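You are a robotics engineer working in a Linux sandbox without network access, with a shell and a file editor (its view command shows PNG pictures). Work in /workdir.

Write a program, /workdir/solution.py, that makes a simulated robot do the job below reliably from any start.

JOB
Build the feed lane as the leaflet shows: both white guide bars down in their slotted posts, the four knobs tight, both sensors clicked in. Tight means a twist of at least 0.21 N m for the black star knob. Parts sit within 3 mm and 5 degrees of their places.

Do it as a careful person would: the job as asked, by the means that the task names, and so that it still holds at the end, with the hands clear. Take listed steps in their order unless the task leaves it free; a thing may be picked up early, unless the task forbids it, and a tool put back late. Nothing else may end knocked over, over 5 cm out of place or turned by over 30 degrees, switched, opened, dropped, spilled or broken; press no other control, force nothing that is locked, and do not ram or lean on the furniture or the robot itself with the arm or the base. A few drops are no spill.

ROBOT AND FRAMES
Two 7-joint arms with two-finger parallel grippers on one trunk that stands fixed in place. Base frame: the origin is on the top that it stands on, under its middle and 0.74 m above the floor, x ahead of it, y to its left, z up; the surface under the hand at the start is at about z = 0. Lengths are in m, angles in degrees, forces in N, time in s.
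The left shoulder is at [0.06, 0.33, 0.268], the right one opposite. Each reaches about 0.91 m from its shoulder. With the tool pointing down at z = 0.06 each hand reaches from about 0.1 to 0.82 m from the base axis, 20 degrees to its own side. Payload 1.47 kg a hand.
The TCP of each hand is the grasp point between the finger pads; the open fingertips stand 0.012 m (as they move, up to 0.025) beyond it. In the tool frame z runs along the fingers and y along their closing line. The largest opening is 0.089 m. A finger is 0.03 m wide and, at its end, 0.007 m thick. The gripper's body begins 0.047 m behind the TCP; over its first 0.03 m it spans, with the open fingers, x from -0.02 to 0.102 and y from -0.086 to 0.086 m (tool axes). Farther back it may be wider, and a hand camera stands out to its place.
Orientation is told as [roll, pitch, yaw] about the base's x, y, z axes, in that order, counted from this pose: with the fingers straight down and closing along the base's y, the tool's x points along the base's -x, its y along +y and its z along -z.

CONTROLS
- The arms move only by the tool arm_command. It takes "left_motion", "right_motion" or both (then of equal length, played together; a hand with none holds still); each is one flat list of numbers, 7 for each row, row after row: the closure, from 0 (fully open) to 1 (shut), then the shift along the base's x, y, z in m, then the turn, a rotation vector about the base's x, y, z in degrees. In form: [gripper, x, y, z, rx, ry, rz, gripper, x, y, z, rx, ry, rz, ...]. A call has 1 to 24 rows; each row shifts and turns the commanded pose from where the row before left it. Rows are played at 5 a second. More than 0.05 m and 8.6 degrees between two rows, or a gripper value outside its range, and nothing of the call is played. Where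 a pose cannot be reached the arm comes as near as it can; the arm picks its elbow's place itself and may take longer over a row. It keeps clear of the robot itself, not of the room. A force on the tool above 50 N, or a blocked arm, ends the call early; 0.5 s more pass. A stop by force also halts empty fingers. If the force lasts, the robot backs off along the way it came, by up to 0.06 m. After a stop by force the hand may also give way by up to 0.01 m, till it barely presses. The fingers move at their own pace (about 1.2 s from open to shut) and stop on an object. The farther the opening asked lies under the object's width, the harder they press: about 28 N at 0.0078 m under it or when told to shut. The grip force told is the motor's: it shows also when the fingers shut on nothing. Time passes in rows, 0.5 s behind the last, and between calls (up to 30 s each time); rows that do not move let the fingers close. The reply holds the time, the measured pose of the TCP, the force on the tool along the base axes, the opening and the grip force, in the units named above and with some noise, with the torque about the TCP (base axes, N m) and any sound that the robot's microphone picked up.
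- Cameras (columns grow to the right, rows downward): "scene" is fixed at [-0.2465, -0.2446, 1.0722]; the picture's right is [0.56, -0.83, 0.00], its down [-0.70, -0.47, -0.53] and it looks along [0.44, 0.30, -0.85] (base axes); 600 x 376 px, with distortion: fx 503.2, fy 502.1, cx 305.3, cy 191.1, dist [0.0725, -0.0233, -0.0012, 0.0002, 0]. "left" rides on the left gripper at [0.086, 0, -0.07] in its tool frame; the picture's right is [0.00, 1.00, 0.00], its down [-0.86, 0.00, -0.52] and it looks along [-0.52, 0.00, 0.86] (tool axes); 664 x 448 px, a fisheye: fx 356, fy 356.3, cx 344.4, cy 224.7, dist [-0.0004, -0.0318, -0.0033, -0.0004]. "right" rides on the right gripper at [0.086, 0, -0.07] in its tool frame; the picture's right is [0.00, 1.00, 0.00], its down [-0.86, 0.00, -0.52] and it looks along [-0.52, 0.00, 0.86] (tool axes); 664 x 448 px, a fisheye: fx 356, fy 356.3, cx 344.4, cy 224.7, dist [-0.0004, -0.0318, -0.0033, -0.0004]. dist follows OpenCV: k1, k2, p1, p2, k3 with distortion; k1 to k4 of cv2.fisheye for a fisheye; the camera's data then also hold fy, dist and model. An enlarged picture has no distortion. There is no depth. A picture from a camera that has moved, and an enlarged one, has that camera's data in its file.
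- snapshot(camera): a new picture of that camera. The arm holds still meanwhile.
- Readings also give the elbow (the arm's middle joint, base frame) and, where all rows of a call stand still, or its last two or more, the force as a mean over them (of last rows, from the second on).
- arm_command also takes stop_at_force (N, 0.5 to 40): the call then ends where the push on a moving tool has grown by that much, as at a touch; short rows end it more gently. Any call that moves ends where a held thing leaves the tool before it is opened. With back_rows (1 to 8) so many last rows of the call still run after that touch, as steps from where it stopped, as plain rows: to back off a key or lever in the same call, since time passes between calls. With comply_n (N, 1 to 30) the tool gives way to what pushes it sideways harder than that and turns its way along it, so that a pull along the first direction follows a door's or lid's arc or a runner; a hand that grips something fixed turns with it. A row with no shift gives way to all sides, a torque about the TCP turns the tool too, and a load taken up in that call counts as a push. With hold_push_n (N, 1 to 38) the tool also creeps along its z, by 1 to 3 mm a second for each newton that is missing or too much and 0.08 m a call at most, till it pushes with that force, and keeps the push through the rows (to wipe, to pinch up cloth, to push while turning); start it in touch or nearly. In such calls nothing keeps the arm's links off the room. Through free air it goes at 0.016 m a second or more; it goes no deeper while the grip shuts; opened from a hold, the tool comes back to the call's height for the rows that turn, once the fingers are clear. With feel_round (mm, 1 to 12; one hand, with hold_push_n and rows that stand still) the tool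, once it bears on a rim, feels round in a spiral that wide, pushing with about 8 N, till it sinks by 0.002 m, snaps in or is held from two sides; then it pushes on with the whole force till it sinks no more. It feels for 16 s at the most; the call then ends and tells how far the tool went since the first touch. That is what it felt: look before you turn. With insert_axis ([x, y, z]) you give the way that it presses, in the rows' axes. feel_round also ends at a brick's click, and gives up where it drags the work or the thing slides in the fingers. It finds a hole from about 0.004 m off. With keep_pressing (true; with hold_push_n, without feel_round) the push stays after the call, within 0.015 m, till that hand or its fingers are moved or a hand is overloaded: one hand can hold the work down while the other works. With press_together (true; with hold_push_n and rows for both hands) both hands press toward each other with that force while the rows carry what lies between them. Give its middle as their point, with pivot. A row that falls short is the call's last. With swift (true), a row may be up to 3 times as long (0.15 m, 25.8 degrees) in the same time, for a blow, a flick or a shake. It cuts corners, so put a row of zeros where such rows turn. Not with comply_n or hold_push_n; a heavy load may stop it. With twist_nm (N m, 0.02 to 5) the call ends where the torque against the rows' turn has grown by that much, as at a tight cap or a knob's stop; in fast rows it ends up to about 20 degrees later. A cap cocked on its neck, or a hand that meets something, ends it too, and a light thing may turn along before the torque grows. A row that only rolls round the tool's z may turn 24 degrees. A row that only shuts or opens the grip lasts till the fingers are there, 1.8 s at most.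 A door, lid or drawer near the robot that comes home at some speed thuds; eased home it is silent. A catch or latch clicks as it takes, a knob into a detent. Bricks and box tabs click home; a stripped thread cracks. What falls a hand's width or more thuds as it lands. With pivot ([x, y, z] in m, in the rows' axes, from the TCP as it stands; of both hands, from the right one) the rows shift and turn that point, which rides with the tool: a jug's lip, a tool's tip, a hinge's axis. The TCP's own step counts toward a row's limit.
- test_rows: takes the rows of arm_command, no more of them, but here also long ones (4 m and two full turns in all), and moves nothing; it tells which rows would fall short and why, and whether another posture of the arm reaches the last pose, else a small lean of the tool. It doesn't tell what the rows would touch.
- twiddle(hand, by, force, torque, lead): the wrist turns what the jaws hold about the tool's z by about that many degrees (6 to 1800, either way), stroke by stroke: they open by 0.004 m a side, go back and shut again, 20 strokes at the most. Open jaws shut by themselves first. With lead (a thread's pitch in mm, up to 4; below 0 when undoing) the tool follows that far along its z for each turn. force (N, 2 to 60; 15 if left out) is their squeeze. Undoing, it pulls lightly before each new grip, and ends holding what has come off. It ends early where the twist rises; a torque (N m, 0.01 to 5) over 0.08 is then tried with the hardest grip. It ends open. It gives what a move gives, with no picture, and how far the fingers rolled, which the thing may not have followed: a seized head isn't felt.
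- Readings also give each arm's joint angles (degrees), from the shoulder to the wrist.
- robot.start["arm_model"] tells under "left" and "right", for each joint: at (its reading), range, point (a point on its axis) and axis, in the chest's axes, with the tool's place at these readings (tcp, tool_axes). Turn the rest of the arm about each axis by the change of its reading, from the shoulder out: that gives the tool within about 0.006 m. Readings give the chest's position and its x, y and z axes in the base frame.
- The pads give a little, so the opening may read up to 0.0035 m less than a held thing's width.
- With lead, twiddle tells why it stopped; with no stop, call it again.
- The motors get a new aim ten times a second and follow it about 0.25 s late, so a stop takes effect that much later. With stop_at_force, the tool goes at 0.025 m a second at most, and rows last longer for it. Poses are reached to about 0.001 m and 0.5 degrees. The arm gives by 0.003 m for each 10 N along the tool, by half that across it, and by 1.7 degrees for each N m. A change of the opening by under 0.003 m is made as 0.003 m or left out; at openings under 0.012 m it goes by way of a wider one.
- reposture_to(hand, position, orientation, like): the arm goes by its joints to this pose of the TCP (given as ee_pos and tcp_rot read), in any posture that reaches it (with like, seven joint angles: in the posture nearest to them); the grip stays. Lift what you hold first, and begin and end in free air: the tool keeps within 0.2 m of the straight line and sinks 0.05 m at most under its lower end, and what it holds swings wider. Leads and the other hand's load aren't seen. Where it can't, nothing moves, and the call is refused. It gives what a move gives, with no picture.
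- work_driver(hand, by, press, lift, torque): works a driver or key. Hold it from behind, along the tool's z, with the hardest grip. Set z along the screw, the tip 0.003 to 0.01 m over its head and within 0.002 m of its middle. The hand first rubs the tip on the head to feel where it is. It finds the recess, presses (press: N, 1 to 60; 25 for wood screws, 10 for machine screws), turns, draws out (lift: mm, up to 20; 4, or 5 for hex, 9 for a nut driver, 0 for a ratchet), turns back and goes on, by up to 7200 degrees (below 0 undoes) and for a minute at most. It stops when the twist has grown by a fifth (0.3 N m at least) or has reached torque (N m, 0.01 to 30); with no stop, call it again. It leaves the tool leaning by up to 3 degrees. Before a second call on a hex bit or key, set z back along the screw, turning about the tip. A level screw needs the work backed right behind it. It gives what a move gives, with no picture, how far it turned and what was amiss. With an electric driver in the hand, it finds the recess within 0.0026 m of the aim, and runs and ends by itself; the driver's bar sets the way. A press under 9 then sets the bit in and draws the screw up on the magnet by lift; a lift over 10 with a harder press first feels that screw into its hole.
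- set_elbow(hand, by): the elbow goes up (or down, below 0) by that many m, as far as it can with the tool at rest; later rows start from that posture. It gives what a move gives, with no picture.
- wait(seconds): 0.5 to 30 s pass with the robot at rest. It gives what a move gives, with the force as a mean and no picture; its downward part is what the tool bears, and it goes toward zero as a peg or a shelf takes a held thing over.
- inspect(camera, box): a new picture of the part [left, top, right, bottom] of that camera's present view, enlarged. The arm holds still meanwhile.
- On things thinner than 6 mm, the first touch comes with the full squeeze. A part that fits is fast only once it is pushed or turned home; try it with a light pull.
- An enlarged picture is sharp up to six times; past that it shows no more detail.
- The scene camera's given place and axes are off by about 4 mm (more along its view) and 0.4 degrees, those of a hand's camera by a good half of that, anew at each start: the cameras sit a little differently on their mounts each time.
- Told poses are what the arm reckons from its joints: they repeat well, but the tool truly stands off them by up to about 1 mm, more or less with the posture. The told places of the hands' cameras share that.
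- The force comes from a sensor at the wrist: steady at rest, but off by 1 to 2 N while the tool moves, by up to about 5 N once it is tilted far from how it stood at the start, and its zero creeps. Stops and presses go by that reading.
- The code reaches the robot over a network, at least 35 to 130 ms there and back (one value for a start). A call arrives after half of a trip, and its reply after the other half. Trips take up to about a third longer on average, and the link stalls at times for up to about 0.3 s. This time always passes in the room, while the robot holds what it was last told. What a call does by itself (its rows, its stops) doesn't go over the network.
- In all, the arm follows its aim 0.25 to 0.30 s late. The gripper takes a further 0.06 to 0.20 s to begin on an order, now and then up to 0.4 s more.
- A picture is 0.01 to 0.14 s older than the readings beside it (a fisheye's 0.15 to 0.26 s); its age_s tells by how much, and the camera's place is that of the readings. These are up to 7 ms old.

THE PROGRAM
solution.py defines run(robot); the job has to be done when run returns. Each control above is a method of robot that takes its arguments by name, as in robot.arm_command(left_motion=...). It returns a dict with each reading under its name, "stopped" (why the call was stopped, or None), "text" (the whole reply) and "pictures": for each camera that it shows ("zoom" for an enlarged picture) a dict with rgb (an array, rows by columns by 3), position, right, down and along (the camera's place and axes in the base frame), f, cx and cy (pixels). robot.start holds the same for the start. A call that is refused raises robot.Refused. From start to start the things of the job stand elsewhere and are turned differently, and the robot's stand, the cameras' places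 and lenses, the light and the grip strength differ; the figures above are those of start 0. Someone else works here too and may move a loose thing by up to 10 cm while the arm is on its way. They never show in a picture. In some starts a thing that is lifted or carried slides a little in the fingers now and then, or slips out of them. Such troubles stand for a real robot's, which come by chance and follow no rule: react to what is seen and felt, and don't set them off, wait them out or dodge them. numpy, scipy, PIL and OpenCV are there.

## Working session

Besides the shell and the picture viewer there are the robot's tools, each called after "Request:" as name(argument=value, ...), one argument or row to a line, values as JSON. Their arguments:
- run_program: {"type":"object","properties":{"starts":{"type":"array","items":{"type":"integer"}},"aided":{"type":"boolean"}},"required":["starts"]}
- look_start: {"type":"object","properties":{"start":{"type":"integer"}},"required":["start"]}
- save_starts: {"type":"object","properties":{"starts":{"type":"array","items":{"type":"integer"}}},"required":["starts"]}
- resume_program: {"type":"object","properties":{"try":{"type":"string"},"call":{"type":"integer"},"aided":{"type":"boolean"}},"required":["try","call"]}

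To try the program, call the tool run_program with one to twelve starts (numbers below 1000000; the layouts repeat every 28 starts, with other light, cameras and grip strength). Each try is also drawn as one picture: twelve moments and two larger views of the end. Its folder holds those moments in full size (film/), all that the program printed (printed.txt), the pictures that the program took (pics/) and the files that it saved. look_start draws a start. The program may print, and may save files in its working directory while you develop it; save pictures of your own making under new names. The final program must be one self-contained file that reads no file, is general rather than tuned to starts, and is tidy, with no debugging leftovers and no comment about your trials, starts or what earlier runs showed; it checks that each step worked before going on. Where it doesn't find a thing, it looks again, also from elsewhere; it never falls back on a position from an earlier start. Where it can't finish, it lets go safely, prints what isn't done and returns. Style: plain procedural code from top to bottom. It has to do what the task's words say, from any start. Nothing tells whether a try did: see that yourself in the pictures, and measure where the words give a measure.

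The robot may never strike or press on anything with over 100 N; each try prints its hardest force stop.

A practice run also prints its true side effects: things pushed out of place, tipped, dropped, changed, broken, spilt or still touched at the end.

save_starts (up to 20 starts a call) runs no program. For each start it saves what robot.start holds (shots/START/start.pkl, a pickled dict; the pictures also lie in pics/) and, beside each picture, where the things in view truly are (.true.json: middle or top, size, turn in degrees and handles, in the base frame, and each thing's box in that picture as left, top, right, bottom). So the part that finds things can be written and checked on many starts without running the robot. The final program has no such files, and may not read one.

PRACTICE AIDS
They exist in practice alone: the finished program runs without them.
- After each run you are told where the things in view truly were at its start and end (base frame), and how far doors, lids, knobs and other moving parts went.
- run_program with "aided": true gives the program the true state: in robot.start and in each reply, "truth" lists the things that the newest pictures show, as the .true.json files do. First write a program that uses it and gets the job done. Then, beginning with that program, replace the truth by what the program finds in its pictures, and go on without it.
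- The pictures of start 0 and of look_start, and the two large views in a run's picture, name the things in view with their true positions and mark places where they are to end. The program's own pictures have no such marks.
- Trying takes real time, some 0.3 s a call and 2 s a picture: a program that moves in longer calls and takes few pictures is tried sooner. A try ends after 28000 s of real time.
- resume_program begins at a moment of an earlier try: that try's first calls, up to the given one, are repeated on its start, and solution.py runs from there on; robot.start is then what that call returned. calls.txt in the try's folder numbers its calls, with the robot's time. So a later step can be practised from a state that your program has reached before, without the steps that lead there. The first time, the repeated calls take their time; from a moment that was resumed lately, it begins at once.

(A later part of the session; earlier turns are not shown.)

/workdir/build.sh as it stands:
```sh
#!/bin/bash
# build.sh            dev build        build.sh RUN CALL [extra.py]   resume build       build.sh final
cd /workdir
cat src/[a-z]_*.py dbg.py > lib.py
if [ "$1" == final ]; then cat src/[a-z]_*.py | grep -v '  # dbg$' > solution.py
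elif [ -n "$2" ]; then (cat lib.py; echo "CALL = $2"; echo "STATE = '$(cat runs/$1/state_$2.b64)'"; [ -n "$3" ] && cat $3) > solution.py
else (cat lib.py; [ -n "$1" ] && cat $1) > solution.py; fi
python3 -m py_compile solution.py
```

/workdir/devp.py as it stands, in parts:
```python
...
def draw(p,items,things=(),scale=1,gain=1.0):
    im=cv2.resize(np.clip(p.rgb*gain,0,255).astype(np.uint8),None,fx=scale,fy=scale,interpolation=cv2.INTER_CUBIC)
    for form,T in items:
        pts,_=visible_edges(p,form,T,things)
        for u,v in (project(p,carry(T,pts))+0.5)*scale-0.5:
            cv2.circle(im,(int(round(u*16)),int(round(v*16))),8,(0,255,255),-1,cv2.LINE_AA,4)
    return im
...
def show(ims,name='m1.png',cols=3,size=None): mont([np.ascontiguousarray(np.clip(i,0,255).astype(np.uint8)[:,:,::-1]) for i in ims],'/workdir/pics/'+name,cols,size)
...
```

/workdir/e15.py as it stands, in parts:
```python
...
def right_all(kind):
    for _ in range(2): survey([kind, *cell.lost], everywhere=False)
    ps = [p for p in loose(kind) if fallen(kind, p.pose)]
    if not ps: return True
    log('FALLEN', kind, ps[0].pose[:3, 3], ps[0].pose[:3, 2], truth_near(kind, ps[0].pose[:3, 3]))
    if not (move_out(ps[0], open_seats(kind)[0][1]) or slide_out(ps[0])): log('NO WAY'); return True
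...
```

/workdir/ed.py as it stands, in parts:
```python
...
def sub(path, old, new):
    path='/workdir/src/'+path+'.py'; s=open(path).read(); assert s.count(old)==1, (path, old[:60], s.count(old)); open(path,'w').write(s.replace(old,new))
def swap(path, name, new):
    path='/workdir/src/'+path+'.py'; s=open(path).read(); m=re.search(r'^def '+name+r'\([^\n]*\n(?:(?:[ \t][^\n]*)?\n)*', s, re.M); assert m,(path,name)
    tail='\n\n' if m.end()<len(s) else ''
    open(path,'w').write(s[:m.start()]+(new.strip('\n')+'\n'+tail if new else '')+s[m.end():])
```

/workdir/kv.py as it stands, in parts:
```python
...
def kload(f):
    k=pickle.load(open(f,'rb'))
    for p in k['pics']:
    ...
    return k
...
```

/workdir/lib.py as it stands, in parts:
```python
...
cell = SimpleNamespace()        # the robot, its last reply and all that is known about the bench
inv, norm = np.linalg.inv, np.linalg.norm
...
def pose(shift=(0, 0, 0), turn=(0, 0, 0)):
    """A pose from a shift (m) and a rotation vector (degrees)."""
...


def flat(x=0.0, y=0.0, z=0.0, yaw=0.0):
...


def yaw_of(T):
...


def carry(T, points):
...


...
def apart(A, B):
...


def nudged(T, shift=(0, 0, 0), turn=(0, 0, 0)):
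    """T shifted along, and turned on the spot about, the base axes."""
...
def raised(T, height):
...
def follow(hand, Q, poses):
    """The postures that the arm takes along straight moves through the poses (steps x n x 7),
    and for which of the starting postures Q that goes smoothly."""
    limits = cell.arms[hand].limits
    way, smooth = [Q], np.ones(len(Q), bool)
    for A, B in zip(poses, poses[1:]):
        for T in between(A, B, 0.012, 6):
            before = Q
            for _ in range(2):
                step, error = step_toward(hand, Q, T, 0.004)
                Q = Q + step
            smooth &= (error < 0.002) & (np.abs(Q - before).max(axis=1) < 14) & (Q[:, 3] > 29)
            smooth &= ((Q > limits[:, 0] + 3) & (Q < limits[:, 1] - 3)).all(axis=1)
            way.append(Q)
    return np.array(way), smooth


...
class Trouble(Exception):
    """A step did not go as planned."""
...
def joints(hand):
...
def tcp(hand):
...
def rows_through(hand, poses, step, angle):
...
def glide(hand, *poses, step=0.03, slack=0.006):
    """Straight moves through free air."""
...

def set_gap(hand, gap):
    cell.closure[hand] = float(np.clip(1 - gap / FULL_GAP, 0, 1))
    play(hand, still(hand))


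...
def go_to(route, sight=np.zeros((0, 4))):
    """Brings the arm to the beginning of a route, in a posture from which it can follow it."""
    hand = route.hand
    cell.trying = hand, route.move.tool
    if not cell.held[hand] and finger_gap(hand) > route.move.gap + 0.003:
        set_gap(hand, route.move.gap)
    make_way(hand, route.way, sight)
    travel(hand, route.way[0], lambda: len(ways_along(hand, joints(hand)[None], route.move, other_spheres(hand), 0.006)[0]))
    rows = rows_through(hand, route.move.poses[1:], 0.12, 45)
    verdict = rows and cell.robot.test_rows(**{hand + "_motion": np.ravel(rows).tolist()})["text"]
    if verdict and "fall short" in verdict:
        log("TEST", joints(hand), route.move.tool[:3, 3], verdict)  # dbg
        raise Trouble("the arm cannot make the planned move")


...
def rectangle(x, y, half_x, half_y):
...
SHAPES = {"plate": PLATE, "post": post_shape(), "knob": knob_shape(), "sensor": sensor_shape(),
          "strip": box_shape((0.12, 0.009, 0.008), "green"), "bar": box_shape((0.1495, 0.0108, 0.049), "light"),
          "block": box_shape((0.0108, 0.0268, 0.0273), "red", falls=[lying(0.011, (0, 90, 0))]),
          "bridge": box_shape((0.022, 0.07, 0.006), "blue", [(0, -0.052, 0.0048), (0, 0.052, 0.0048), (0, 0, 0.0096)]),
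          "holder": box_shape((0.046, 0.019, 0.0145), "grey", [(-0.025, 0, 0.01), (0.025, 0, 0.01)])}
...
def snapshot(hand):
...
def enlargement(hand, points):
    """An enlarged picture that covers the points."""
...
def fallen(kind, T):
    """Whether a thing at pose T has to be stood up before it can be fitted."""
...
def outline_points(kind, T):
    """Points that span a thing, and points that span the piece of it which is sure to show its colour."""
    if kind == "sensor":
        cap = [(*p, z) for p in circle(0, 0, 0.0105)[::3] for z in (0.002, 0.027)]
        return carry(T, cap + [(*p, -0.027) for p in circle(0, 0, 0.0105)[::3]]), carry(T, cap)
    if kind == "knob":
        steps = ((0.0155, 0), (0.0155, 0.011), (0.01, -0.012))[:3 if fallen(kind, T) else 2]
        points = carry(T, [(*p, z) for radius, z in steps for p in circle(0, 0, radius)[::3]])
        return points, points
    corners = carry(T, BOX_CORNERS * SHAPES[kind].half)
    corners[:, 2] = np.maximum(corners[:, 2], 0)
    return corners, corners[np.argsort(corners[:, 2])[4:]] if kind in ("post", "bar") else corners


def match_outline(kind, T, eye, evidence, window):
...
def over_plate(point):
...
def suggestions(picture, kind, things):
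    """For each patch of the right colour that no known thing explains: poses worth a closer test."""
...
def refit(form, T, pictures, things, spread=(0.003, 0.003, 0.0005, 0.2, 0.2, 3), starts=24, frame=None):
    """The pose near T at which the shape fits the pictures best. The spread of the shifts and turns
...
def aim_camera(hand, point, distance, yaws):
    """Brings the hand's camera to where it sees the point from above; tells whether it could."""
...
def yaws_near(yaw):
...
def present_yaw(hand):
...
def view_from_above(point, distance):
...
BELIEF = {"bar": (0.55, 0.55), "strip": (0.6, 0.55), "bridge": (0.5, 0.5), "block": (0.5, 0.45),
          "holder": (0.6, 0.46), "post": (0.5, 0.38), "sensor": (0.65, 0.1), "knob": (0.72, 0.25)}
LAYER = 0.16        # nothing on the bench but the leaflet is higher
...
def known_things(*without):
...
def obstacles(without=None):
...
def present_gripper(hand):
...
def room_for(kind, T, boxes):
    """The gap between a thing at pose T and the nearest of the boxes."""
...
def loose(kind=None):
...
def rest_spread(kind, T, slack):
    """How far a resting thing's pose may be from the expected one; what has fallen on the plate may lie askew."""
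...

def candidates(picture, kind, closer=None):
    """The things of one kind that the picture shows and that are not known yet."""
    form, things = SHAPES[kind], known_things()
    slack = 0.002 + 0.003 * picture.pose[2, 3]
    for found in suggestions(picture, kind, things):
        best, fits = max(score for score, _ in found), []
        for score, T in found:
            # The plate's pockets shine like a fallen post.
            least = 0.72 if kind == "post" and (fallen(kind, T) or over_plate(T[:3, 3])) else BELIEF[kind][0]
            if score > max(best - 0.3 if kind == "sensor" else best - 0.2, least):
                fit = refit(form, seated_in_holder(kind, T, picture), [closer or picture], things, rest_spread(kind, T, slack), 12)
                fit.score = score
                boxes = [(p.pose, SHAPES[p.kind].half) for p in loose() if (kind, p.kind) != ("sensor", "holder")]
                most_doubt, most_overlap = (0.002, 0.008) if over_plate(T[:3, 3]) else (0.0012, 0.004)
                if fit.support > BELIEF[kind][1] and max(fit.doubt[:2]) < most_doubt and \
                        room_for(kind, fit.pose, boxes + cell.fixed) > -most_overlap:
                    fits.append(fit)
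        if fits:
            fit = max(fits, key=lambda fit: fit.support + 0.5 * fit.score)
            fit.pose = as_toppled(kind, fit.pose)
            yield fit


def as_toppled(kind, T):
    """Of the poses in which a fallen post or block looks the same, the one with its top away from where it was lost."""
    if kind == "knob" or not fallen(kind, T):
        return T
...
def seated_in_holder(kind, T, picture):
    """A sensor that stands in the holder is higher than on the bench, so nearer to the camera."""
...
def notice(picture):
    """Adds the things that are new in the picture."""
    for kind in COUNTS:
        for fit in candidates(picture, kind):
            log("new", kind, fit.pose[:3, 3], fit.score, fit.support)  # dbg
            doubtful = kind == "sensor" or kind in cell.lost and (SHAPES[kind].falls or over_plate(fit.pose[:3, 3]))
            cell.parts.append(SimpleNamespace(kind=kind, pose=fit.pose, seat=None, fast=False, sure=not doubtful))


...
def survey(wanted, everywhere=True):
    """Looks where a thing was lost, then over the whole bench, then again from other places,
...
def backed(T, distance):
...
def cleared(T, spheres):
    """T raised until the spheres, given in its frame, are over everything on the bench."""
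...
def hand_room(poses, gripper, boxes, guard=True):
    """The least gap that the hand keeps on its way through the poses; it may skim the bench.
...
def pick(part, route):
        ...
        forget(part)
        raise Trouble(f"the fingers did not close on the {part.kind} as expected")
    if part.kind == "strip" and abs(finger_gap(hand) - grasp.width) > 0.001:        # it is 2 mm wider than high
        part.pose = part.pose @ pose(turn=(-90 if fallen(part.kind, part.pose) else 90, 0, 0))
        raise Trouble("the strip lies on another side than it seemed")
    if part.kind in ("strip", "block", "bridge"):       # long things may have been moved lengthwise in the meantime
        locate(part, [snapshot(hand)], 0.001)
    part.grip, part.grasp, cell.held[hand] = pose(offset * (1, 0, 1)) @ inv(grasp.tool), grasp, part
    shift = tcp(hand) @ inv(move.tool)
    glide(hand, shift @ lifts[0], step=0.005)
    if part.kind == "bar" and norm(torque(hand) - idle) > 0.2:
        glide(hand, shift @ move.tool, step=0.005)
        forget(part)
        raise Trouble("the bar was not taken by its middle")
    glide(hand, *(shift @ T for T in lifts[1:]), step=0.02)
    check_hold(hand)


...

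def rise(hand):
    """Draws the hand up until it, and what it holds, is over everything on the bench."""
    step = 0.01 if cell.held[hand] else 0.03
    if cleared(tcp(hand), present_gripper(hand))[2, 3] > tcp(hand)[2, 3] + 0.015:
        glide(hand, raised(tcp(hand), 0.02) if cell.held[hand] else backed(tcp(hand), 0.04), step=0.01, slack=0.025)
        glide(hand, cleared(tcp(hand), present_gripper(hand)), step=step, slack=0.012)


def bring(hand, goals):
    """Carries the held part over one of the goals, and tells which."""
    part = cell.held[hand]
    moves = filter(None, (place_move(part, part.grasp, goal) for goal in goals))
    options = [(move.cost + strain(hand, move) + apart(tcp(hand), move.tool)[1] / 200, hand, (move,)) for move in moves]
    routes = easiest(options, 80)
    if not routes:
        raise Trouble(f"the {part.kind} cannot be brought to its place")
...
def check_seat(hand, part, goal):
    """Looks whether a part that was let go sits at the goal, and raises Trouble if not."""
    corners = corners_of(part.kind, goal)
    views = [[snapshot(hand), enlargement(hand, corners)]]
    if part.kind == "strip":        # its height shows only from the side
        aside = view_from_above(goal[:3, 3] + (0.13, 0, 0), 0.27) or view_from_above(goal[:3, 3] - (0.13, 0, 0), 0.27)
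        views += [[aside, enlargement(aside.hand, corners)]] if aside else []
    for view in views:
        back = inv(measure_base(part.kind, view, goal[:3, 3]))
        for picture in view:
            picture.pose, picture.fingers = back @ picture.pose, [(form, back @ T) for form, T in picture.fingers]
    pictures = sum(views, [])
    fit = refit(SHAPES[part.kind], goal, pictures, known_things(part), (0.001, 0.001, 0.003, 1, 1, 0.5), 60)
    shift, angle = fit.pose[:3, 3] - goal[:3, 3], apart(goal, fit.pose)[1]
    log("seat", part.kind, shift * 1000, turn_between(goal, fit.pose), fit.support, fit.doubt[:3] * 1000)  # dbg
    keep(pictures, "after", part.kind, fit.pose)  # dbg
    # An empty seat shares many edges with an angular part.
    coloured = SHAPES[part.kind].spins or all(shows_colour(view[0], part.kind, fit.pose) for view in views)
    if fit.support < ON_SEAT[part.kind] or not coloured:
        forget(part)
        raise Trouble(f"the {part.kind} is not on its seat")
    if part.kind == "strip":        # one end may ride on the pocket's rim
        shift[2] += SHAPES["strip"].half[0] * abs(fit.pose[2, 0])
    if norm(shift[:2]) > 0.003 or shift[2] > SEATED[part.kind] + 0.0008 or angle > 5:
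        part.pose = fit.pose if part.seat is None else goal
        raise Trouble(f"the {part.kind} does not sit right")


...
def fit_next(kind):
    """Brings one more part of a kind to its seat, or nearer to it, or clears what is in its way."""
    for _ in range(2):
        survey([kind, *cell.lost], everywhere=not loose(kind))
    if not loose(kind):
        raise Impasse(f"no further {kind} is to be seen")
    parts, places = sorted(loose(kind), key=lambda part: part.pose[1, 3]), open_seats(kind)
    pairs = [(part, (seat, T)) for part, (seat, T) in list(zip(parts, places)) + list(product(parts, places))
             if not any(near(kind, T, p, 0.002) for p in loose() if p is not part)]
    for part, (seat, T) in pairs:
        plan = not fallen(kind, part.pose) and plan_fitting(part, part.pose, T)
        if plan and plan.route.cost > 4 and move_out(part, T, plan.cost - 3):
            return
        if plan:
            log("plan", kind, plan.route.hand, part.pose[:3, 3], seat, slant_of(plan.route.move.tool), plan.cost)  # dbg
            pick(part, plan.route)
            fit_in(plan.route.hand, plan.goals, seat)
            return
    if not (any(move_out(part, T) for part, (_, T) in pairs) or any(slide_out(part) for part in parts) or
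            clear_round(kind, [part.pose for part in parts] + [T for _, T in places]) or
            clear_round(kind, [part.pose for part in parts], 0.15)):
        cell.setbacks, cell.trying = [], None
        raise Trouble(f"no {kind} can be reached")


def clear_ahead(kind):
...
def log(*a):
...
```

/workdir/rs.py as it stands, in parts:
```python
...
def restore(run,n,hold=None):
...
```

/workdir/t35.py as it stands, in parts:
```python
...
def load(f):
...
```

View /workdir/pics/m1.png

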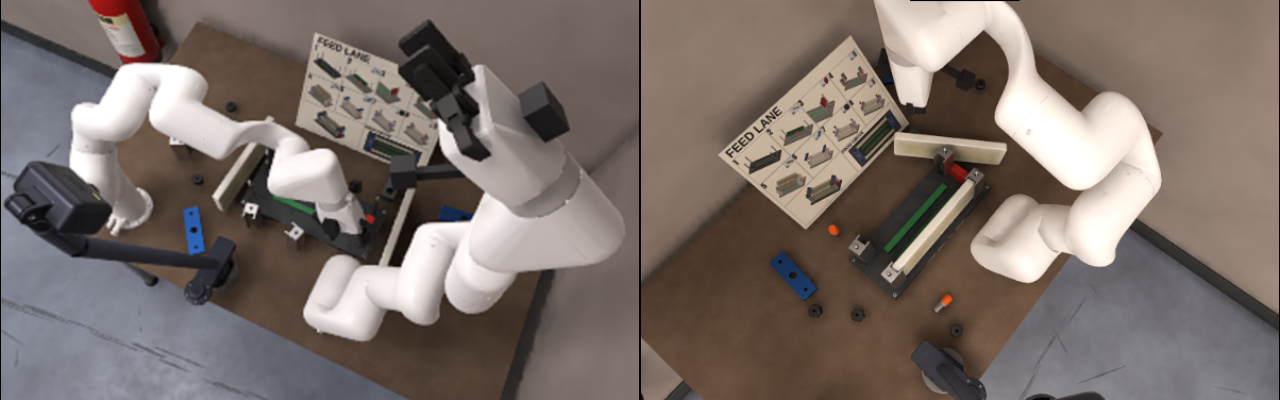

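```bash
cd /workdir; cat ed.py; cat > p10.py <<'E'
from ed import *
sub('f_find', '''    corners[:, 2] = np.maximum(corners[:, 2], 0)
    return corners,''', '''    corners[:, 2] = np.maximum(corners[:, 2], 0)
    if kind == "post" and not fallen(kind, T):
        return corners, carry(T, np.c_[rectangle(-0.006, 0, 0.014, 0.017), np.full(4, SHAPES[kind].half[2])])
    return corners,''')
sub('g_parts', 'boxes + cell.fixed) >', 'boxes + cell.fixed[:2]) >')
sub('i_work', '''    for _ in range(2):
        survey([kind, *cell.lost], everywhere=not loose(kind))
''', '''    survey([kind, *cell.lost], everywhere=False)
    for _ in range(2):
        survey([kind], everywhere=not loose(kind))
''')
sub('i_work', '''    if part.kind == "strip":        # its height shows only from the side
        aside = view_from_above(goal[:3, 3] + (0.13, 0, 0), 0.27) or view_from_above(goal[:3, 3] - (0.13, 0, 0), 0.27)
        views += [[aside, enlargement(aside.hand, corners)]] if aside else []
''', '''    if part.kind in ("strip", "block", "post"):     # whether it is down in its pocket shows only from the side
        sides = [goal[:3, 3] + way * tcp(hand)[:3, 1] for way in (0.13, -0.13)]
        if any(aim_camera(hand, side, 0.27, yaws_near(present_yaw(hand))) for side in sides):
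            views.append([snapshot(hand), enlargement(hand, corners)])
''')
sub('c_move', '''    rows = rows_through(hand, route.move.poses[1:], 0.12, 45)
    verdict = rows and cell.robot.test_rows(**{hand + "_motion": np.ravel(rows).tolist()})["text"]
    if verdict and "fall short" in verdict:
        log("TEST", joints(hand), route.move.tool[:3, 3], verdict)  # dbg
        raise Trouble("the arm cannot make the planned move")''', '''    if not passable(hand, route.move.poses[1:]):
        raise Trouble("the arm cannot make the planned move")''')
sub('c_move', '''def set_gap(hand, gap):''', '''def passable(hand, poses):
    """Whether the robot would let the hand go through the poses."""
    rows = rows_through(hand, poses, 0.12, 45)
    verdict = rows and cell.robot.test_rows(**{hand + "_motion": np.ravel(rows).tolist()})["text"]
    log("TEST", joints(hand), poses[-1][:3, 3], verdict) if verdict and "fall short" in verdict else 0  # dbg
    return "fall short" not in verdict


def set_gap(hand, gap):''')
E
python3 p10.py; python3 - <<'E'
import pickle
c=pickle.load(open('/workdir/runs/030_start97/calls.pkl','rb'))
import numpy as np
for x in c:
    if x[0] in(188,198): print(x[0],np.round(np.array(x[2]['left_motion']).reshape(-1,7),3),{k:v for k,v in x[3].items() if not k.startswith(('left','right'))})
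E
```

```text
import re
def sub(path, old, new):
    path='/workdir/src/'+path+'.py'; s=open(path).read(); assert s.count(old)==1, (path, old[:60], s.count(old)); open(path,'w').write(s.replace(old,new))
def swap(path, name, new):
    path='/workdir/src/'+path+'.py'; s=open(path).read(); m=re.search(r'^def '+name+r'\([^\n]*\n(?:(?:[ \t][^\n]*)?\n)*', s, re.M); assert m,(path,name)
    tail='\n\n' if m.end()<len(s) else ''
    open(path,'w').write(s[:m.start()]+(new.strip('\n')+'\n'+tail if new else '')+s[m.end():])
188 [[ 0.15  -0.     0.    -0.     0.    -0.     0.   ]
 [ 0.15   0.     0.    -0.075  0.     0.     0.   ]
 [ 0.15   0.     0.    -0.075  0.     0.     0.   ]
 [ 0.15  -0.006 -0.014 -0.037  0.     0.     0.   ]
 [ 0.15   0.     0.     0.01   0.     0.     0.   ]
 [ 0.15   0.     0.     0.09   0.     0.     0.   ]
 [ 0.15   0.     0.     0.09   0.     0.     0.   ]] {'stopped': None, 'every row is in reach': ''}
198 [[ 0.82  -0.001 -0.     0.018  0.     0.     0.   ]
 [ 0.82  -0.001 -0.     0.018  0.     0.     0.   ]
 [ 0.82  -0.001 -0.     0.018  0.     0.     0.   ]
 [ 0.82  -0.001 -0.     0.018  0.     0.    -0.   ]
 [ 0.82  -0.001 -0.     0.018  0.     0.     0.   ]
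 [ 0.82  -0.001 -0.     0.018  0.     0.     0.   ]
 [ 0.82  -0.001 -0.     0.018  0.     0.     0.   ]
 [ 0.82  -0.001 -0.     0.018  0.     0.     0.   ]
 [ 0.82  -0.001 -0.     0.018  0.     0.     0.   ]
 [ 0.82  -0.001 -0.     0.018  0.     0.     0.   ]
 [ 0.82   0.     0.     0.     0.     0.     0.   ]] {'stopped': None, 'clock': 300.7, 'chest position': [0.0001, -0.0, 0.268], 'chest axes': [[1.0, 0.0, 0.0], [0.0, 1.0, 0.0], [0.0, 0.0, 1.0]]}
```

```bash
cd /workdir; cat > p11.py <<'E'
from ed import *
sub('i_work', '''    shift = tcp(hand) @ inv(move.tool)
    glide(hand, shift @ lifts[0], step=0.005)
''', '''    tool, *lifts = (nudged(tcp(hand), (T - move.tool)[:3, 3]) for T in (move.tool, *lifts))
    glide(hand, lifts[0], step=0.005)
''')
sub('i_work', 'glide(hand, shift @ move.tool, step=0.005)', 'glide(hand, tool, step=0.005)')
sub('i_work', 'glide(hand, *(shift @ T for T in lifts[1:]), step=0.02)', 'glide(hand, *lifts[1:], step=0.02)')
swap('i_work', 'rise', '''
def rise(hand):
    """Draws the hand up until it, and what it holds, is over everything on the bench.
    It steps aside first if the robot itself is in the way."""
    part, gripper = cell.held[hand], present_gripper(hand)
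    if cleared(tcp(hand), gripper)[2, 3] < tcp(hand)[2, 3] + 0.015:
        return
    glide(hand, raised(tcp(hand), 0.02) if part else backed(tcp(hand), 0.04), step=0.01, slack=0.025)
    ways = [[cleared(tcp(hand), gripper)]]
    for length, heading in product((0.025, 0.05), range(0, 360, 45)):
        aside = nudged(tcp(hand), length * flat(yaw=heading)[:3, 0])
        if hand_room([tcp(hand), aside, cleared(aside, gripper)], gripper, obstacles(part)) > 0.002:
            ways.append([aside, cleared(aside, gripper)])
    glide(hand, *next((way for way in ways if passable(hand, way)), ways[0]), step=0.01 if part else 0.03, slack=0.012)
''')
E
python3 p11.py; ./build.sh; cat > t82.py <<'E'
# detection of standing posts in kept survey pictures
from rs import *
import glob
tot=[0,0,0]; scores=[]; errs=[]
for run in sorted(os.path.basename(d) for d in glob.glob('runs/030_*')+glob.glob('runs/028_*'))[int(sys.argv[1])::2]:
    cs=sorted(int(re.findall(r'state_(\d+)',f)[0]) for f in glob.glob(f'runs/{run}/state_*.b64'))
    if not cs: continue
    restore(run,cs[0]); posts=[p for p in cell.parts if p.kind=='post']; base=[p for p in cell.parts if p.kind!='post']
    res=[]
    for f in sorted(glob.glob(f'runs/{run}/k_*_survey.pkl')):
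        if int(re.findall(r'k_(\d+)',f)[0])>cs[0]: break
        p=kload(f)['pics'][0]; cell.parts=list(base); cell.lost={}
        got=list(candidates(p,'post'))
        for fit in got:
            q=min(posts,key=lambda q:apart(q.pose,fit.pose)[0]); d,a=apart(q.pose,fit.pose)
            ok=d<0.004 and a<6; tot[0 if ok else 1]+=1; scores.append((fit.score,fit.support))
            if not ok: print(run,f[-18:],'BAD',fit.pose[:3,3],round(d,3),round(a),round(fit.score,2),round(fit.support,2))
print(tot,np.percentile(scores,[1,10,50,90],axis=0))
E
OMP_NUM_THREADS=1 python3 t80.py | tail -22; (OMP_NUM_THREADS=1 python3 t82.py 0 > o1.txt 2>&1 &  OMP_NUM_THREADS=1 python3 t82.py 1 > o2.txt 2>&1; wait); cat o1.txt o2.txt
```

```text
342 runs/030_start54/pics/385_left.png
 patch
   0.5 [0.598 0.309 0.052] 84 1.0 -> [0.598 0.309 0.052] 84.0 0.0 [3.22 3.22]
   0.5 [0.598 0.309 0.052] 90 1.0 -> [0.598 0.309 0.052] 90.0 0.0 [3.22 3.22]
   0.47 [0.597 0.297 0.052] -96 1.0 -> [0.597 0.297 0.052] -96.0 0.0 [3.22 3.22]
   0.48 [0.598 0.297 0.052] -90 1.0 -> [0.598 0.297 0.052] -90.0 0.0 [3.22 3.22]
 patch
   0.85 [0.34  0.37  0.052] 6 1.0 -> [0.341 0.37  0.052] 3.8 0.15 [0.186 0.219]
   0.86 [0.337 0.373 0.052] 96 1.0 -> [0.338 0.372 0.052] 93.9 0.31 [0.158 0.105]
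   0.84 [0.334 0.37  0.052] -174 1.0 -> [0.334 0.37  0.053] -175.7 0.14 [0.202 0.221]
   0.84 [0.338 0.362 0.052] -84 1.0 -> [0.338 0.36  0.052] -86.2 0.67 [0.114 0.093]
346 runs/030_start54/pics/389_left.png
 patch
   0.51 [0.598 0.313 0.052] 84 1.0 -> [0.598 0.313 0.052] 84.0 0.0 [3.22 3.22]
   0.52 [0.597 0.312 0.052] 90 1.0 -> [0.597 0.312 0.052] 90.0 0.0 [3.22 3.22]
   0.48 [0.596 0.3   0.052] -96 1.0 -> [0.596 0.3   0.052] -96.0 0.0 [3.22 3.22]
   0.49 [0.597 0.3   0.052] -90 1.0 -> [0.597 0.3   0.052] -90.0 0.0 [3.22 3.22]
 patch
   0.79 [0.339 0.373 0.052] 84 1.0 -> [0.338 0.373 0.052] 93.6 0.3 [0.164 0.117]
   0.85 [0.337 0.373 0.052] 96 1.0 -> [0.338 0.373 0.052] 94.1 0.31 [0.16  0.116]
   0.77 [0.334 0.367 0.052] 180 1.0 -> [0.335 0.363 0.052] -176.2 0.31 [0.138 0.113]
   0.79 [0.337 0.362 0.052] -84 1.0 -> [0.338 0.36  0.052] -86.2 0.66 [0.108 0.106]
030_start33 /k_0055_survey.pkl BAD [ 0.003 -0.217  0.053] 0.469 5 0.72 0.39
[168, 1, 0] [[0.622 0.39 ]
 [0.771 0.436]
 [0.922 0.536]
 [0.951 0.633]]
028_start51 /k_0046_survey.pkl BAD [0.303 0.563 0.052] 0.0 6 0.92 0.5
[148, 1, 0] [[0.595 0.39 ]
 [0.799 0.445]
 [0.928 0.541]
 [0.953 0.647]]
```

```bash
cd /workdir; cat > t83.py <<'E'
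from rs import *
run='030_start33'; restore(run,100); base=[p for p in cell.parts if p.kind!='post']; cell.parts=base
p=kload(f'runs/{run}/k_0055_survey.pkl')['pics'][0]
got=list(candidates(p,'post'))
for f in got: print(f.pose[:3,3],f.score,f.support,f.shares,f.doubt*1000,f.evidence)
show([draw(p,[(SHAPES['post'],f.pose) for f in got],scale=1.5)],'m1.png',1)
print(cell.plate[:3,3],[(q.kind,np.round(q.pose[:2,3],2)) for q in base])
E
OMP_NUM_THREADS=1 python3 t83.py
```

```text
Traceback (most recent call last):
  File "/workdir/t83.py", line 2, in <module>
    run='030_start33'; restore(run,100); base=[p for p in cell.parts if p.kind!='post']; cell.parts=base
                       ~~~~~~~^^^^^^^^^
  File "/workdir/rs.py", line 5, in restore
    cs=sorted(int(re.findall(r'state_(\d+)',f)[0]) for f in glob.glob(f'runs/{run}/state_*.b64')); c=max(x for x in cs if x<=n)
                                                                                                     ~~~^^^^^^^^^^^^^^^^^^^^^^^
ValueError: max() iterable argument is empty
```

View /workdir/pics/m1.png

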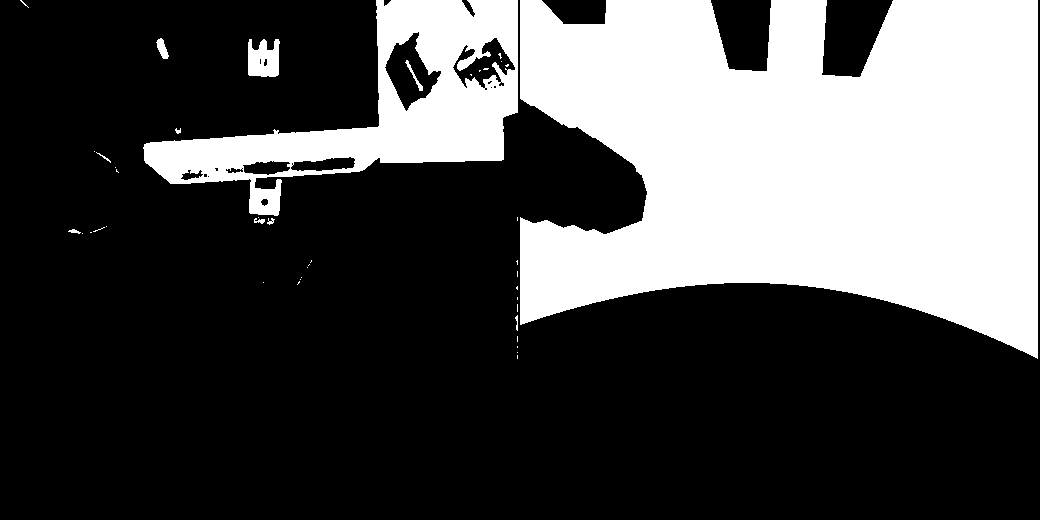

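```bash
cd /workdir; n=$(ls runs/030_start33 | grep -o 'state_[0-9]*' | cut -d_ -f2 | sort -n | head -1); sed -i "s/restore(run,100)/restore(run,$n)/" t83.py; OMP_NUM_THREADS=1 python3 t83.py
```

```text
[ 0.003 -0.217  0.053] 0.7214493751525879 0.38505339775045366 [0.333 0.426 0.811 0.929 0.887 0.43 ] [   0.516    0.725    0.494  195.216  193.665 1251.928] 28.79399921232667
[0.419 0.035 0.053] 0.8183859586715698 0.5672455835945974 [0.62  0.576 0.892 0.913 0.958 0.538] [   0.671    0.35     0.496  186.046  195.768 1081.514] 36.37712688369218
[ 0.286 -0.15   0.   ] [('bar', array([0.38, 0.1 ])), ('strip', array([ 0.41, -0.15])), ('block', array([ 0.12, -0.11])), ('holder', array([ 0.44, -0.33])), ('bridge', array([0.28, 0.36])), ('knob', array([0.39, 0.22])), ('knob', array([0.47, 0.26])), ('strip', array([ 0.47, -0.14])), ('knob', array([ 0.15, -0.22])), ('bar', array([ 0.37, -0.41])), ('bridge', array([ 0.38, -0.55])), ('knob', array([ 0.51, -0.5 ])), ('sensor', array([ 0.38, -0.31])), ('sensor', array([ 0.23, -0.48]))]
```

View /workdir/pics/m1.png

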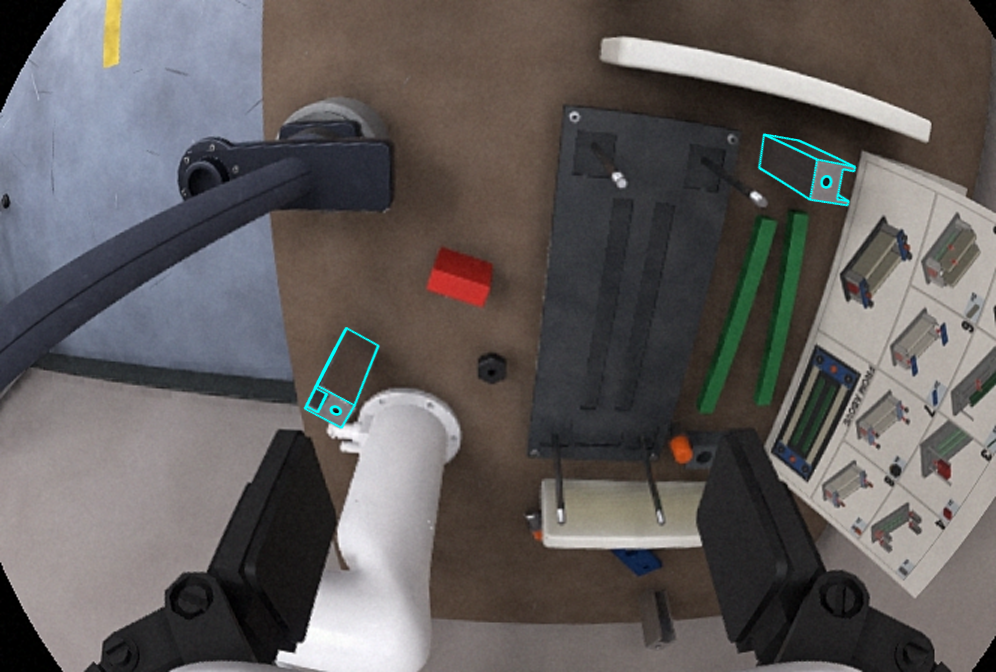

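```bash
cd /workdir; cat > p12.py <<'E'
from ed import *
sub('g_parts', '''            doubtful = kind == "sensor" or kind in cell.lost and (SHAPES[kind].falls or over_plate(fit.pose[:3, 3]))
''', '''            doubtful = kind == "sensor" or fit.support < BELIEF[kind][1] + 0.04 or \\
                kind in cell.lost and (SHAPES[kind].falls or over_plate(fit.pose[:3, 3]))
''')
sub('g_parts', '"post": (0.5, 0.38)', '"post": (0.6, 0.38)')
sub('i_work', '''        cell.setbacks, cell.trying = [], None
        raise Trouble(f"no {kind} can be reached")''', '''        cell.setbacks, cell.trying = [], None
        for part in parts:
            part.sure = False
        raise Trouble(f"no {kind} can be reached")''')
E
python3 p12.py; ./build.sh; cat > t84.py <<'E'
from rs import *
run='030_start65'
C=restore(run,403)
print([(p.kind,np.round(p.pose[:3,3],3),p.seat) for p in cell.parts if p.kind in('post','bar')],cell.lost.keys(),cell.lost_at)
for f in sorted(glob.glob(f'runs/{run}/k_04[0-2]*_survey.pkl')):
    p=kload(f)['pics'][0]; print(f,p.pose[:3,3])
    for fit in candidates(p,'post'): print('  ',fit.pose[:3,3],round(yaw_of(fit.pose),1),round(fit.score,2),round(fit.support,2),fit.doubt[:3]*1000)
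E
ls runs/030_start65 | grep state | tr '\n' ' '; OMP_NUM_THREADS=1 python3 t84.py
```

```text
state_119.b64 state_151.b64 state_181.b64 state_208.b64 state_236.b64 state_263.b64 state_281.b64 state_334.b64 state_350.b64 state_386.b64 state_405.b64 state_88.b64 [('bar', array([0.375, 0.294, 0.049]), None), ('post', array([ 0.337, -0.109,  0.064]), 1), ('bar', array([ 0.436, -0.218,  0.049]), None), ('post', array([ 0.233, -0.109,  0.064]), 0), ('post', array([0.233, 0.209, 0.064]), 3), ('post', array([0.337, 0.209, 0.068]), None)] dict_keys([]) None
runs/030_start65/k_0413_survey.pkl [0.414 0.182 0.403]
runs/030_start65/k_0416_survey.pkl [0.323 0.106 0.343]
runs/030_start65/k_0419_survey.pkl [0.483 0.106 0.343]
runs/030_start65/k_0422_survey.pkl [0.483 0.265 0.343]
runs/030_start65/k_0425_survey.pkl [0.235 0.359 0.343]
runs/030_start65/k_0429_survey.pkl [0.434 0.294 0.482]
```

```bash
cd /workdir; sed -i 's/restore(run,403)/restore(run,405)/' t84.py; OMP_NUM_THREADS=1 python3 t84.py
```

```text
[('bar', array([0.375, 0.294, 0.049]), None), ('post', array([ 0.337, -0.109,  0.064]), 1), ('bar', array([ 0.436, -0.218,  0.049]), None), ('post', array([ 0.233, -0.109,  0.064]), 0), ('post', array([0.233, 0.209, 0.064]), 3)] dict_keys(['post']) [0.052 0.161]
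runs/030_start65/k_0413_survey.pkl [0.414 0.182 0.403]
   [0.338 0.21  0.065] -90.2 0.93 0.67 [1.444 0.4   2.295]
runs/030_start65/k_0416_survey.pkl [0.323 0.106 0.343]
runs/030_start65/k_0419_survey.pkl [0.483 0.106 0.343]
runs/030_start65/k_0422_survey.pkl [0.483 0.265 0.343]
runs/030_start65/k_0425_survey.pkl [0.235 0.359 0.343]
runs/030_start65/k_0429_survey.pkl [0.434 0.294 0.482]
   [0.337 0.211 0.067] -89.7 0.91 0.63 [1.578 1.372 3.095]
```

```bash
cd /workdir; cat >> t84.py <<'E'
    things=known_things()
    for found in suggestions(p,'post',things):
        if norm(found[0][1][:2,3]-(0.337,0.209))>0.08: continue
        print('    patch')
        for score,T in sorted(found,key=lambda f:-f[0])[:6]:
            fit=refit(SHAPES['post'],T,[p],things,rest_spread('post',T,0.002+0.003*p.pose[2,3]),12)
            print('      ',round(score,2),T[:3,3],round(yaw_of(T)),round(T[2,2],1),'->',fit.pose[:3,3],round(yaw_of(fit.pose),1),round(fit.support,2),fit.doubt[:2]*1000)
    ims=globals().get('ims',[])+[p.rgb]
show(ims,'m1.png',3,(500,337))
E
OMP_NUM_THREADS=1 python3 t84.py
```

```text
[('bar', array([0.375, 0.294, 0.049]), None), ('post', array([ 0.337, -0.109,  0.064]), 1), ('bar', array([ 0.436, -0.218,  0.049]), None), ('post', array([ 0.233, -0.109,  0.064]), 0), ('post', array([0.233, 0.209, 0.064]), 3)] dict_keys(['post']) [0.052 0.161]
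runs/030_start65/k_0413_survey.pkl [0.414 0.182 0.403]
   [0.338 0.21  0.065] -90.2 0.93 0.67 [1.444 0.4   2.295]
    patch
       0.93 [0.338 0.209 0.068] -90 1.0 -> [0.338 0.21  0.065] -90.2 0.67 [1.443 0.4  ]
       0.87 [0.338 0.209 0.068] -96 1.0 -> [0.338 0.21  0.065] -91.0 0.64 [1.464 0.398]
       0.83 [0.338 0.221 0.068] 90 1.0 -> [0.344 0.217 0.069] 90.2 0.35 [0.647 0.454]
       0.81 [0.339 0.221 0.068] 84 1.0 -> [0.339 0.225 0.067] 87.5 0.37 [1.013 0.637]
runs/030_start65/k_0416_survey.pkl [0.323 0.106 0.343]
    patch
       0.66 [0.336 0.208 0.068] -90 1.0 -> [0.337 0.21  0.065] -89.5 0.68 [0.268 1.07 ]
       0.6 [0.337 0.207 0.068] -96 1.0 -> [0.337 0.209 0.065] -90.0 0.65 [0.388 1.178]
       0.58 [0.336 0.21  0.068] 90 1.0 -> [0.337 0.21  0.066] 90.5 0.39 [0.43  1.436]
       0.55 [0.34  0.217 0.068] 0 1.0 -> [0.34  0.219 0.068] 0.5 0.38 [0.275 1.299]
runs/030_start65/k_0419_survey.pkl [0.483 0.106 0.343]
    patch
       0.55 [0.338 0.207 0.068] -90 1.0 -> [0.338 0.209 0.065] -90.0 0.54 [1.322 0.867]
       0.54 [0.34  0.207 0.068] -96 1.0 -> [0.338 0.209 0.065] -90.9 0.52 [1.324 0.867]
       0.51 [0.338 0.214 0.068] 90 1.0 -> [0.336 0.211 0.064] 89.2 0.53 [1.383 0.968]
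       0.5 [0.34  0.214 0.068] 84 1.0 -> [0.336 0.211 0.064] 88.1 0.49 [1.394 0.972]
runs/030_start65/k_0422_survey.pkl [0.483 0.265 0.343]
    patch
       0.63 [0.34  0.223 0.068] 90 1.0 -> [0.34  0.223 0.066] 89.9 0.29 [1.739 0.745]
       0.62 [0.34  0.211 0.068] -90 1.0 -> [0.339 0.21  0.065] -89.5 0.56 [1.506 0.691]
       0.62 [0.349 0.214 0.068] 0 1.0 -> [0.347 0.214 0.069] 0.3 0.21 [1.35  0.573]
       0.6 [0.337 0.214 0.068] 180 1.0 -> [0.336 0.214 0.07 ] 179.1 0.24 [1.425 0.546]
runs/030_start65/k_0425_survey.pkl [0.235 0.359 0.343]
    patch
       0.67 [0.334 0.213 0.068] -90 1.0 -> [0.335 0.211 0.066] -88.9 0.53 [1.098 1.472]
       0.66 [0.334 0.225 0.068] 90 1.0 -> [0.334 0.227 0.069] 90.2 0.19 [0.895 1.174]
       0.65 [0.334 0.213 0.068] -96 1.0 -> [0.334 0.212 0.067] -90.3 0.5 [1.316 1.591]
       0.63 [0.335 0.225 0.068] 84 1.0 -> [0.333 0.224 0.067] 86.3 0.15 [1.419 1.688]
runs/030_start65/k_0429_survey.pkl [0.434 0.294 0.482]
   [0.337 0.211 0.067] -89.7 0.91 0.63 [1.578 1.372 3.095]
    patch
       0.91 [0.338 0.211 0.068] -90 1.0 -> [0.337 0.211 0.067] -89.7 0.63 [1.578 1.372]
       0.89 [0.337 0.211 0.068] -96 1.0 -> [0.337 0.211 0.067] -91.1 0.59 [1.577 1.403]
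       0.86 [0.338 0.223 0.068] 90 1.0 -> [0.337 0.225 0.068] 89.8 0.34 [1.38  1.057]
       0.83 [0.338 0.223 0.068] 84 1.0 -> [0.337 0.224 0.068] 86.2 0.29 [1.385 1.041]
       0.55 [0.317 0.167 0.036] 90 0.0 -> [0.316 0.163 0.037] -113.3 0.35 [1.114 0.87 ]
       0.55 [0.317 0.167 0.036] -90 0.0 -> [0.316 0.163 0.037] -113.3 0.35 [1.115 0.87 ]Traceback (most recent call last):
  File "/workdir/t84.py", line 16, in <module>
    show(ims,'m1.png',3,(500,337))
    ~~~~^^^^^^^^^^^^^^^^^^^^^^^^^^
  File "/workdir/devp.py", line 23, in show
    def show(ims,name='m1.png',cols=3,size=None): mont([np.ascontiguousarray(np.clip(i,0,255).astype(np.uint8)[:,:,::-1]) for i in ims],'/workdir/pics/'+name,cols,size)
                                                  ~~~~^^^^^^^^^^^^^^^^^^^^^^^^^^^^^^^^^^^^^^^^^^^^^^^^^^^^^^^^^^^^^^^^^^^^^^^^^^^^^^^^^^^^^^^^^^^^^^^^^^^^^^^^^^^^^^^^^^
  File "/workdir/mont.py", line 7, in mont
    s=size/max(im.shape[:2]); im=cv2.resize(im,None,fx=s,fy=s,interpolation=cv2.INTER_AREA if s<1 else cv2.INTER_CUBIC)
      ~~~~^~~~~~~~~~~~~~~~~~
TypeError: unsupported operand type(s) for /: 'tuple' and 'int'
```

View /workdir/pics/m1.png

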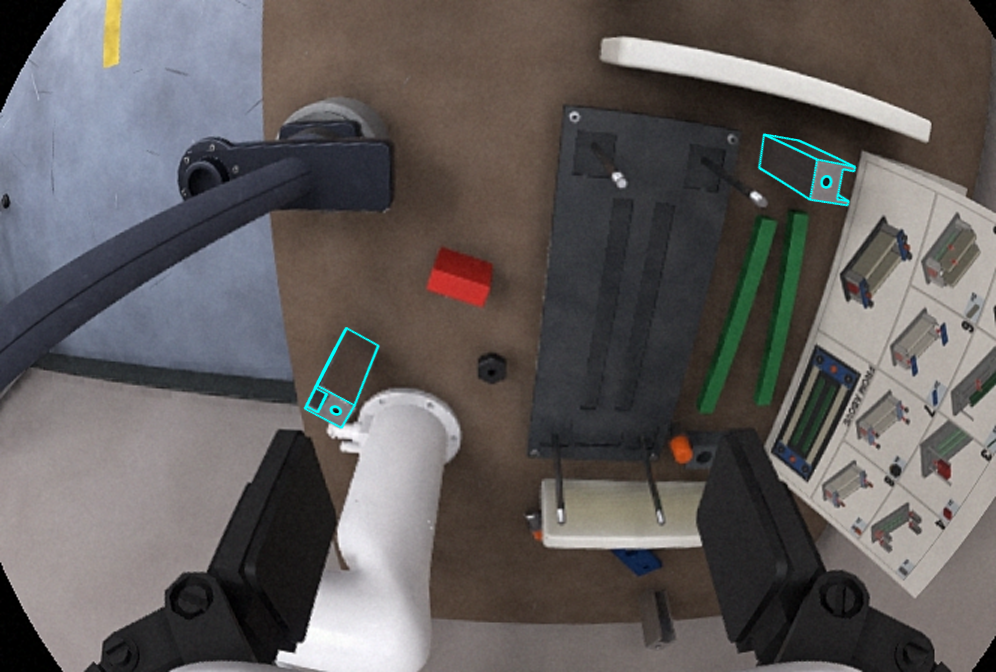

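```bash
cd /workdir; cat > p13.py <<'E'
from ed import *
sub('g_parts', '"post": (0.6, 0.38)', '"post": (0.5, 0.38)')
swap('g_parts', 'candidates', '''
def candidates(picture, kind, closer=None):
    """The things of one kind that the picture shows and that are not known yet."""
    form, things = SHAPES[kind], known_things()
    slack = 0.002 + 0.003 * picture.pose[2, 3]
    boxes = cell.fixed[:2] + [(p.pose, SHAPES[p.kind].half) for p in loose() if (kind, p.kind) != ("sensor", "holder")]
    for found in suggestions(picture, kind, things):
        best, fits = max(score for score, _ in found), []
        for score, T in found:
            least_score, least_support = BELIEF[kind]
            if kind == "post" and score < 0.72:     # the plate's pockets shine like a post
                least_support += fallen(kind, T) + 0.12 * over_plate(T[:3, 3])
            if score > max(best - 0.3 if kind == "sensor" else best - 0.2, least_score) and least_support < 1:
                spread = rest_spread(kind, T, slack)
                fit = refit(form, seated_in_holder(kind, T, picture), [closer or picture], things, spread, 12)
                fit.score = score
                most_doubt, most_overlap = (0.002, 0.008) if over_plate(T[:3, 3]) else (0.0012, 0.004)
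                if fit.support > least_support and max(fit.doubt[:2]) < most_doubt and \\
                        room_for(kind, fit.pose, boxes) > -most_overlap:
                    fits.append(fit)
        if fits:
            fit = max(fits, key=lambda fit: fit.support + 0.5 * fit.score)
            fit.pose = as_toppled(kind, fit.pose)
            boxes.append((fit.pose, form.half))
            yield fit
''')
E
python3 p13.py; ./build.sh; sed -i '/things=known_things()/,$d' t84.py; OMP_NUM_THREADS=1 python3 t84.py; cp -r src bak/src_31
```

```text
[('bar', array([0.375, 0.294, 0.049]), None), ('post', array([ 0.337, -0.109,  0.064]), 1), ('bar', array([ 0.436, -0.218,  0.049]), None), ('post', array([ 0.233, -0.109,  0.064]), 0), ('post', array([0.233, 0.209, 0.064]), 3)] dict_keys(['post']) [0.052 0.161]
runs/030_start65/k_0413_survey.pkl [0.414 0.182 0.403]
   [0.338 0.21  0.065] -90.2 0.93 0.67 [1.444 0.4   2.295]
runs/030_start65/k_0416_survey.pkl [0.323 0.106 0.343]
   [0.337 0.21  0.065] -89.5 0.66 0.68 [0.268 1.071 1.573]
runs/030_start65/k_0419_survey.pkl [0.483 0.106 0.343]
   [0.338 0.209 0.065] -90.0 0.55 0.54 [1.322 0.867 1.84 ]
runs/030_start65/k_0422_survey.pkl [0.483 0.265 0.343]
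   [0.339 0.21  0.065] -89.6 0.62 0.56 [1.513 0.698 1.739]
runs/030_start65/k_0425_survey.pkl [0.235 0.359 0.343]
   [0.335 0.211 0.066] -88.9 0.67 0.53 [1.1   1.473 2.235]
runs/030_start65/k_0429_survey.pkl [0.434 0.294 0.482]
   [0.337 0.211 0.067] -89.7 0.91 0.63 [1.578 1.372 3.095]
```

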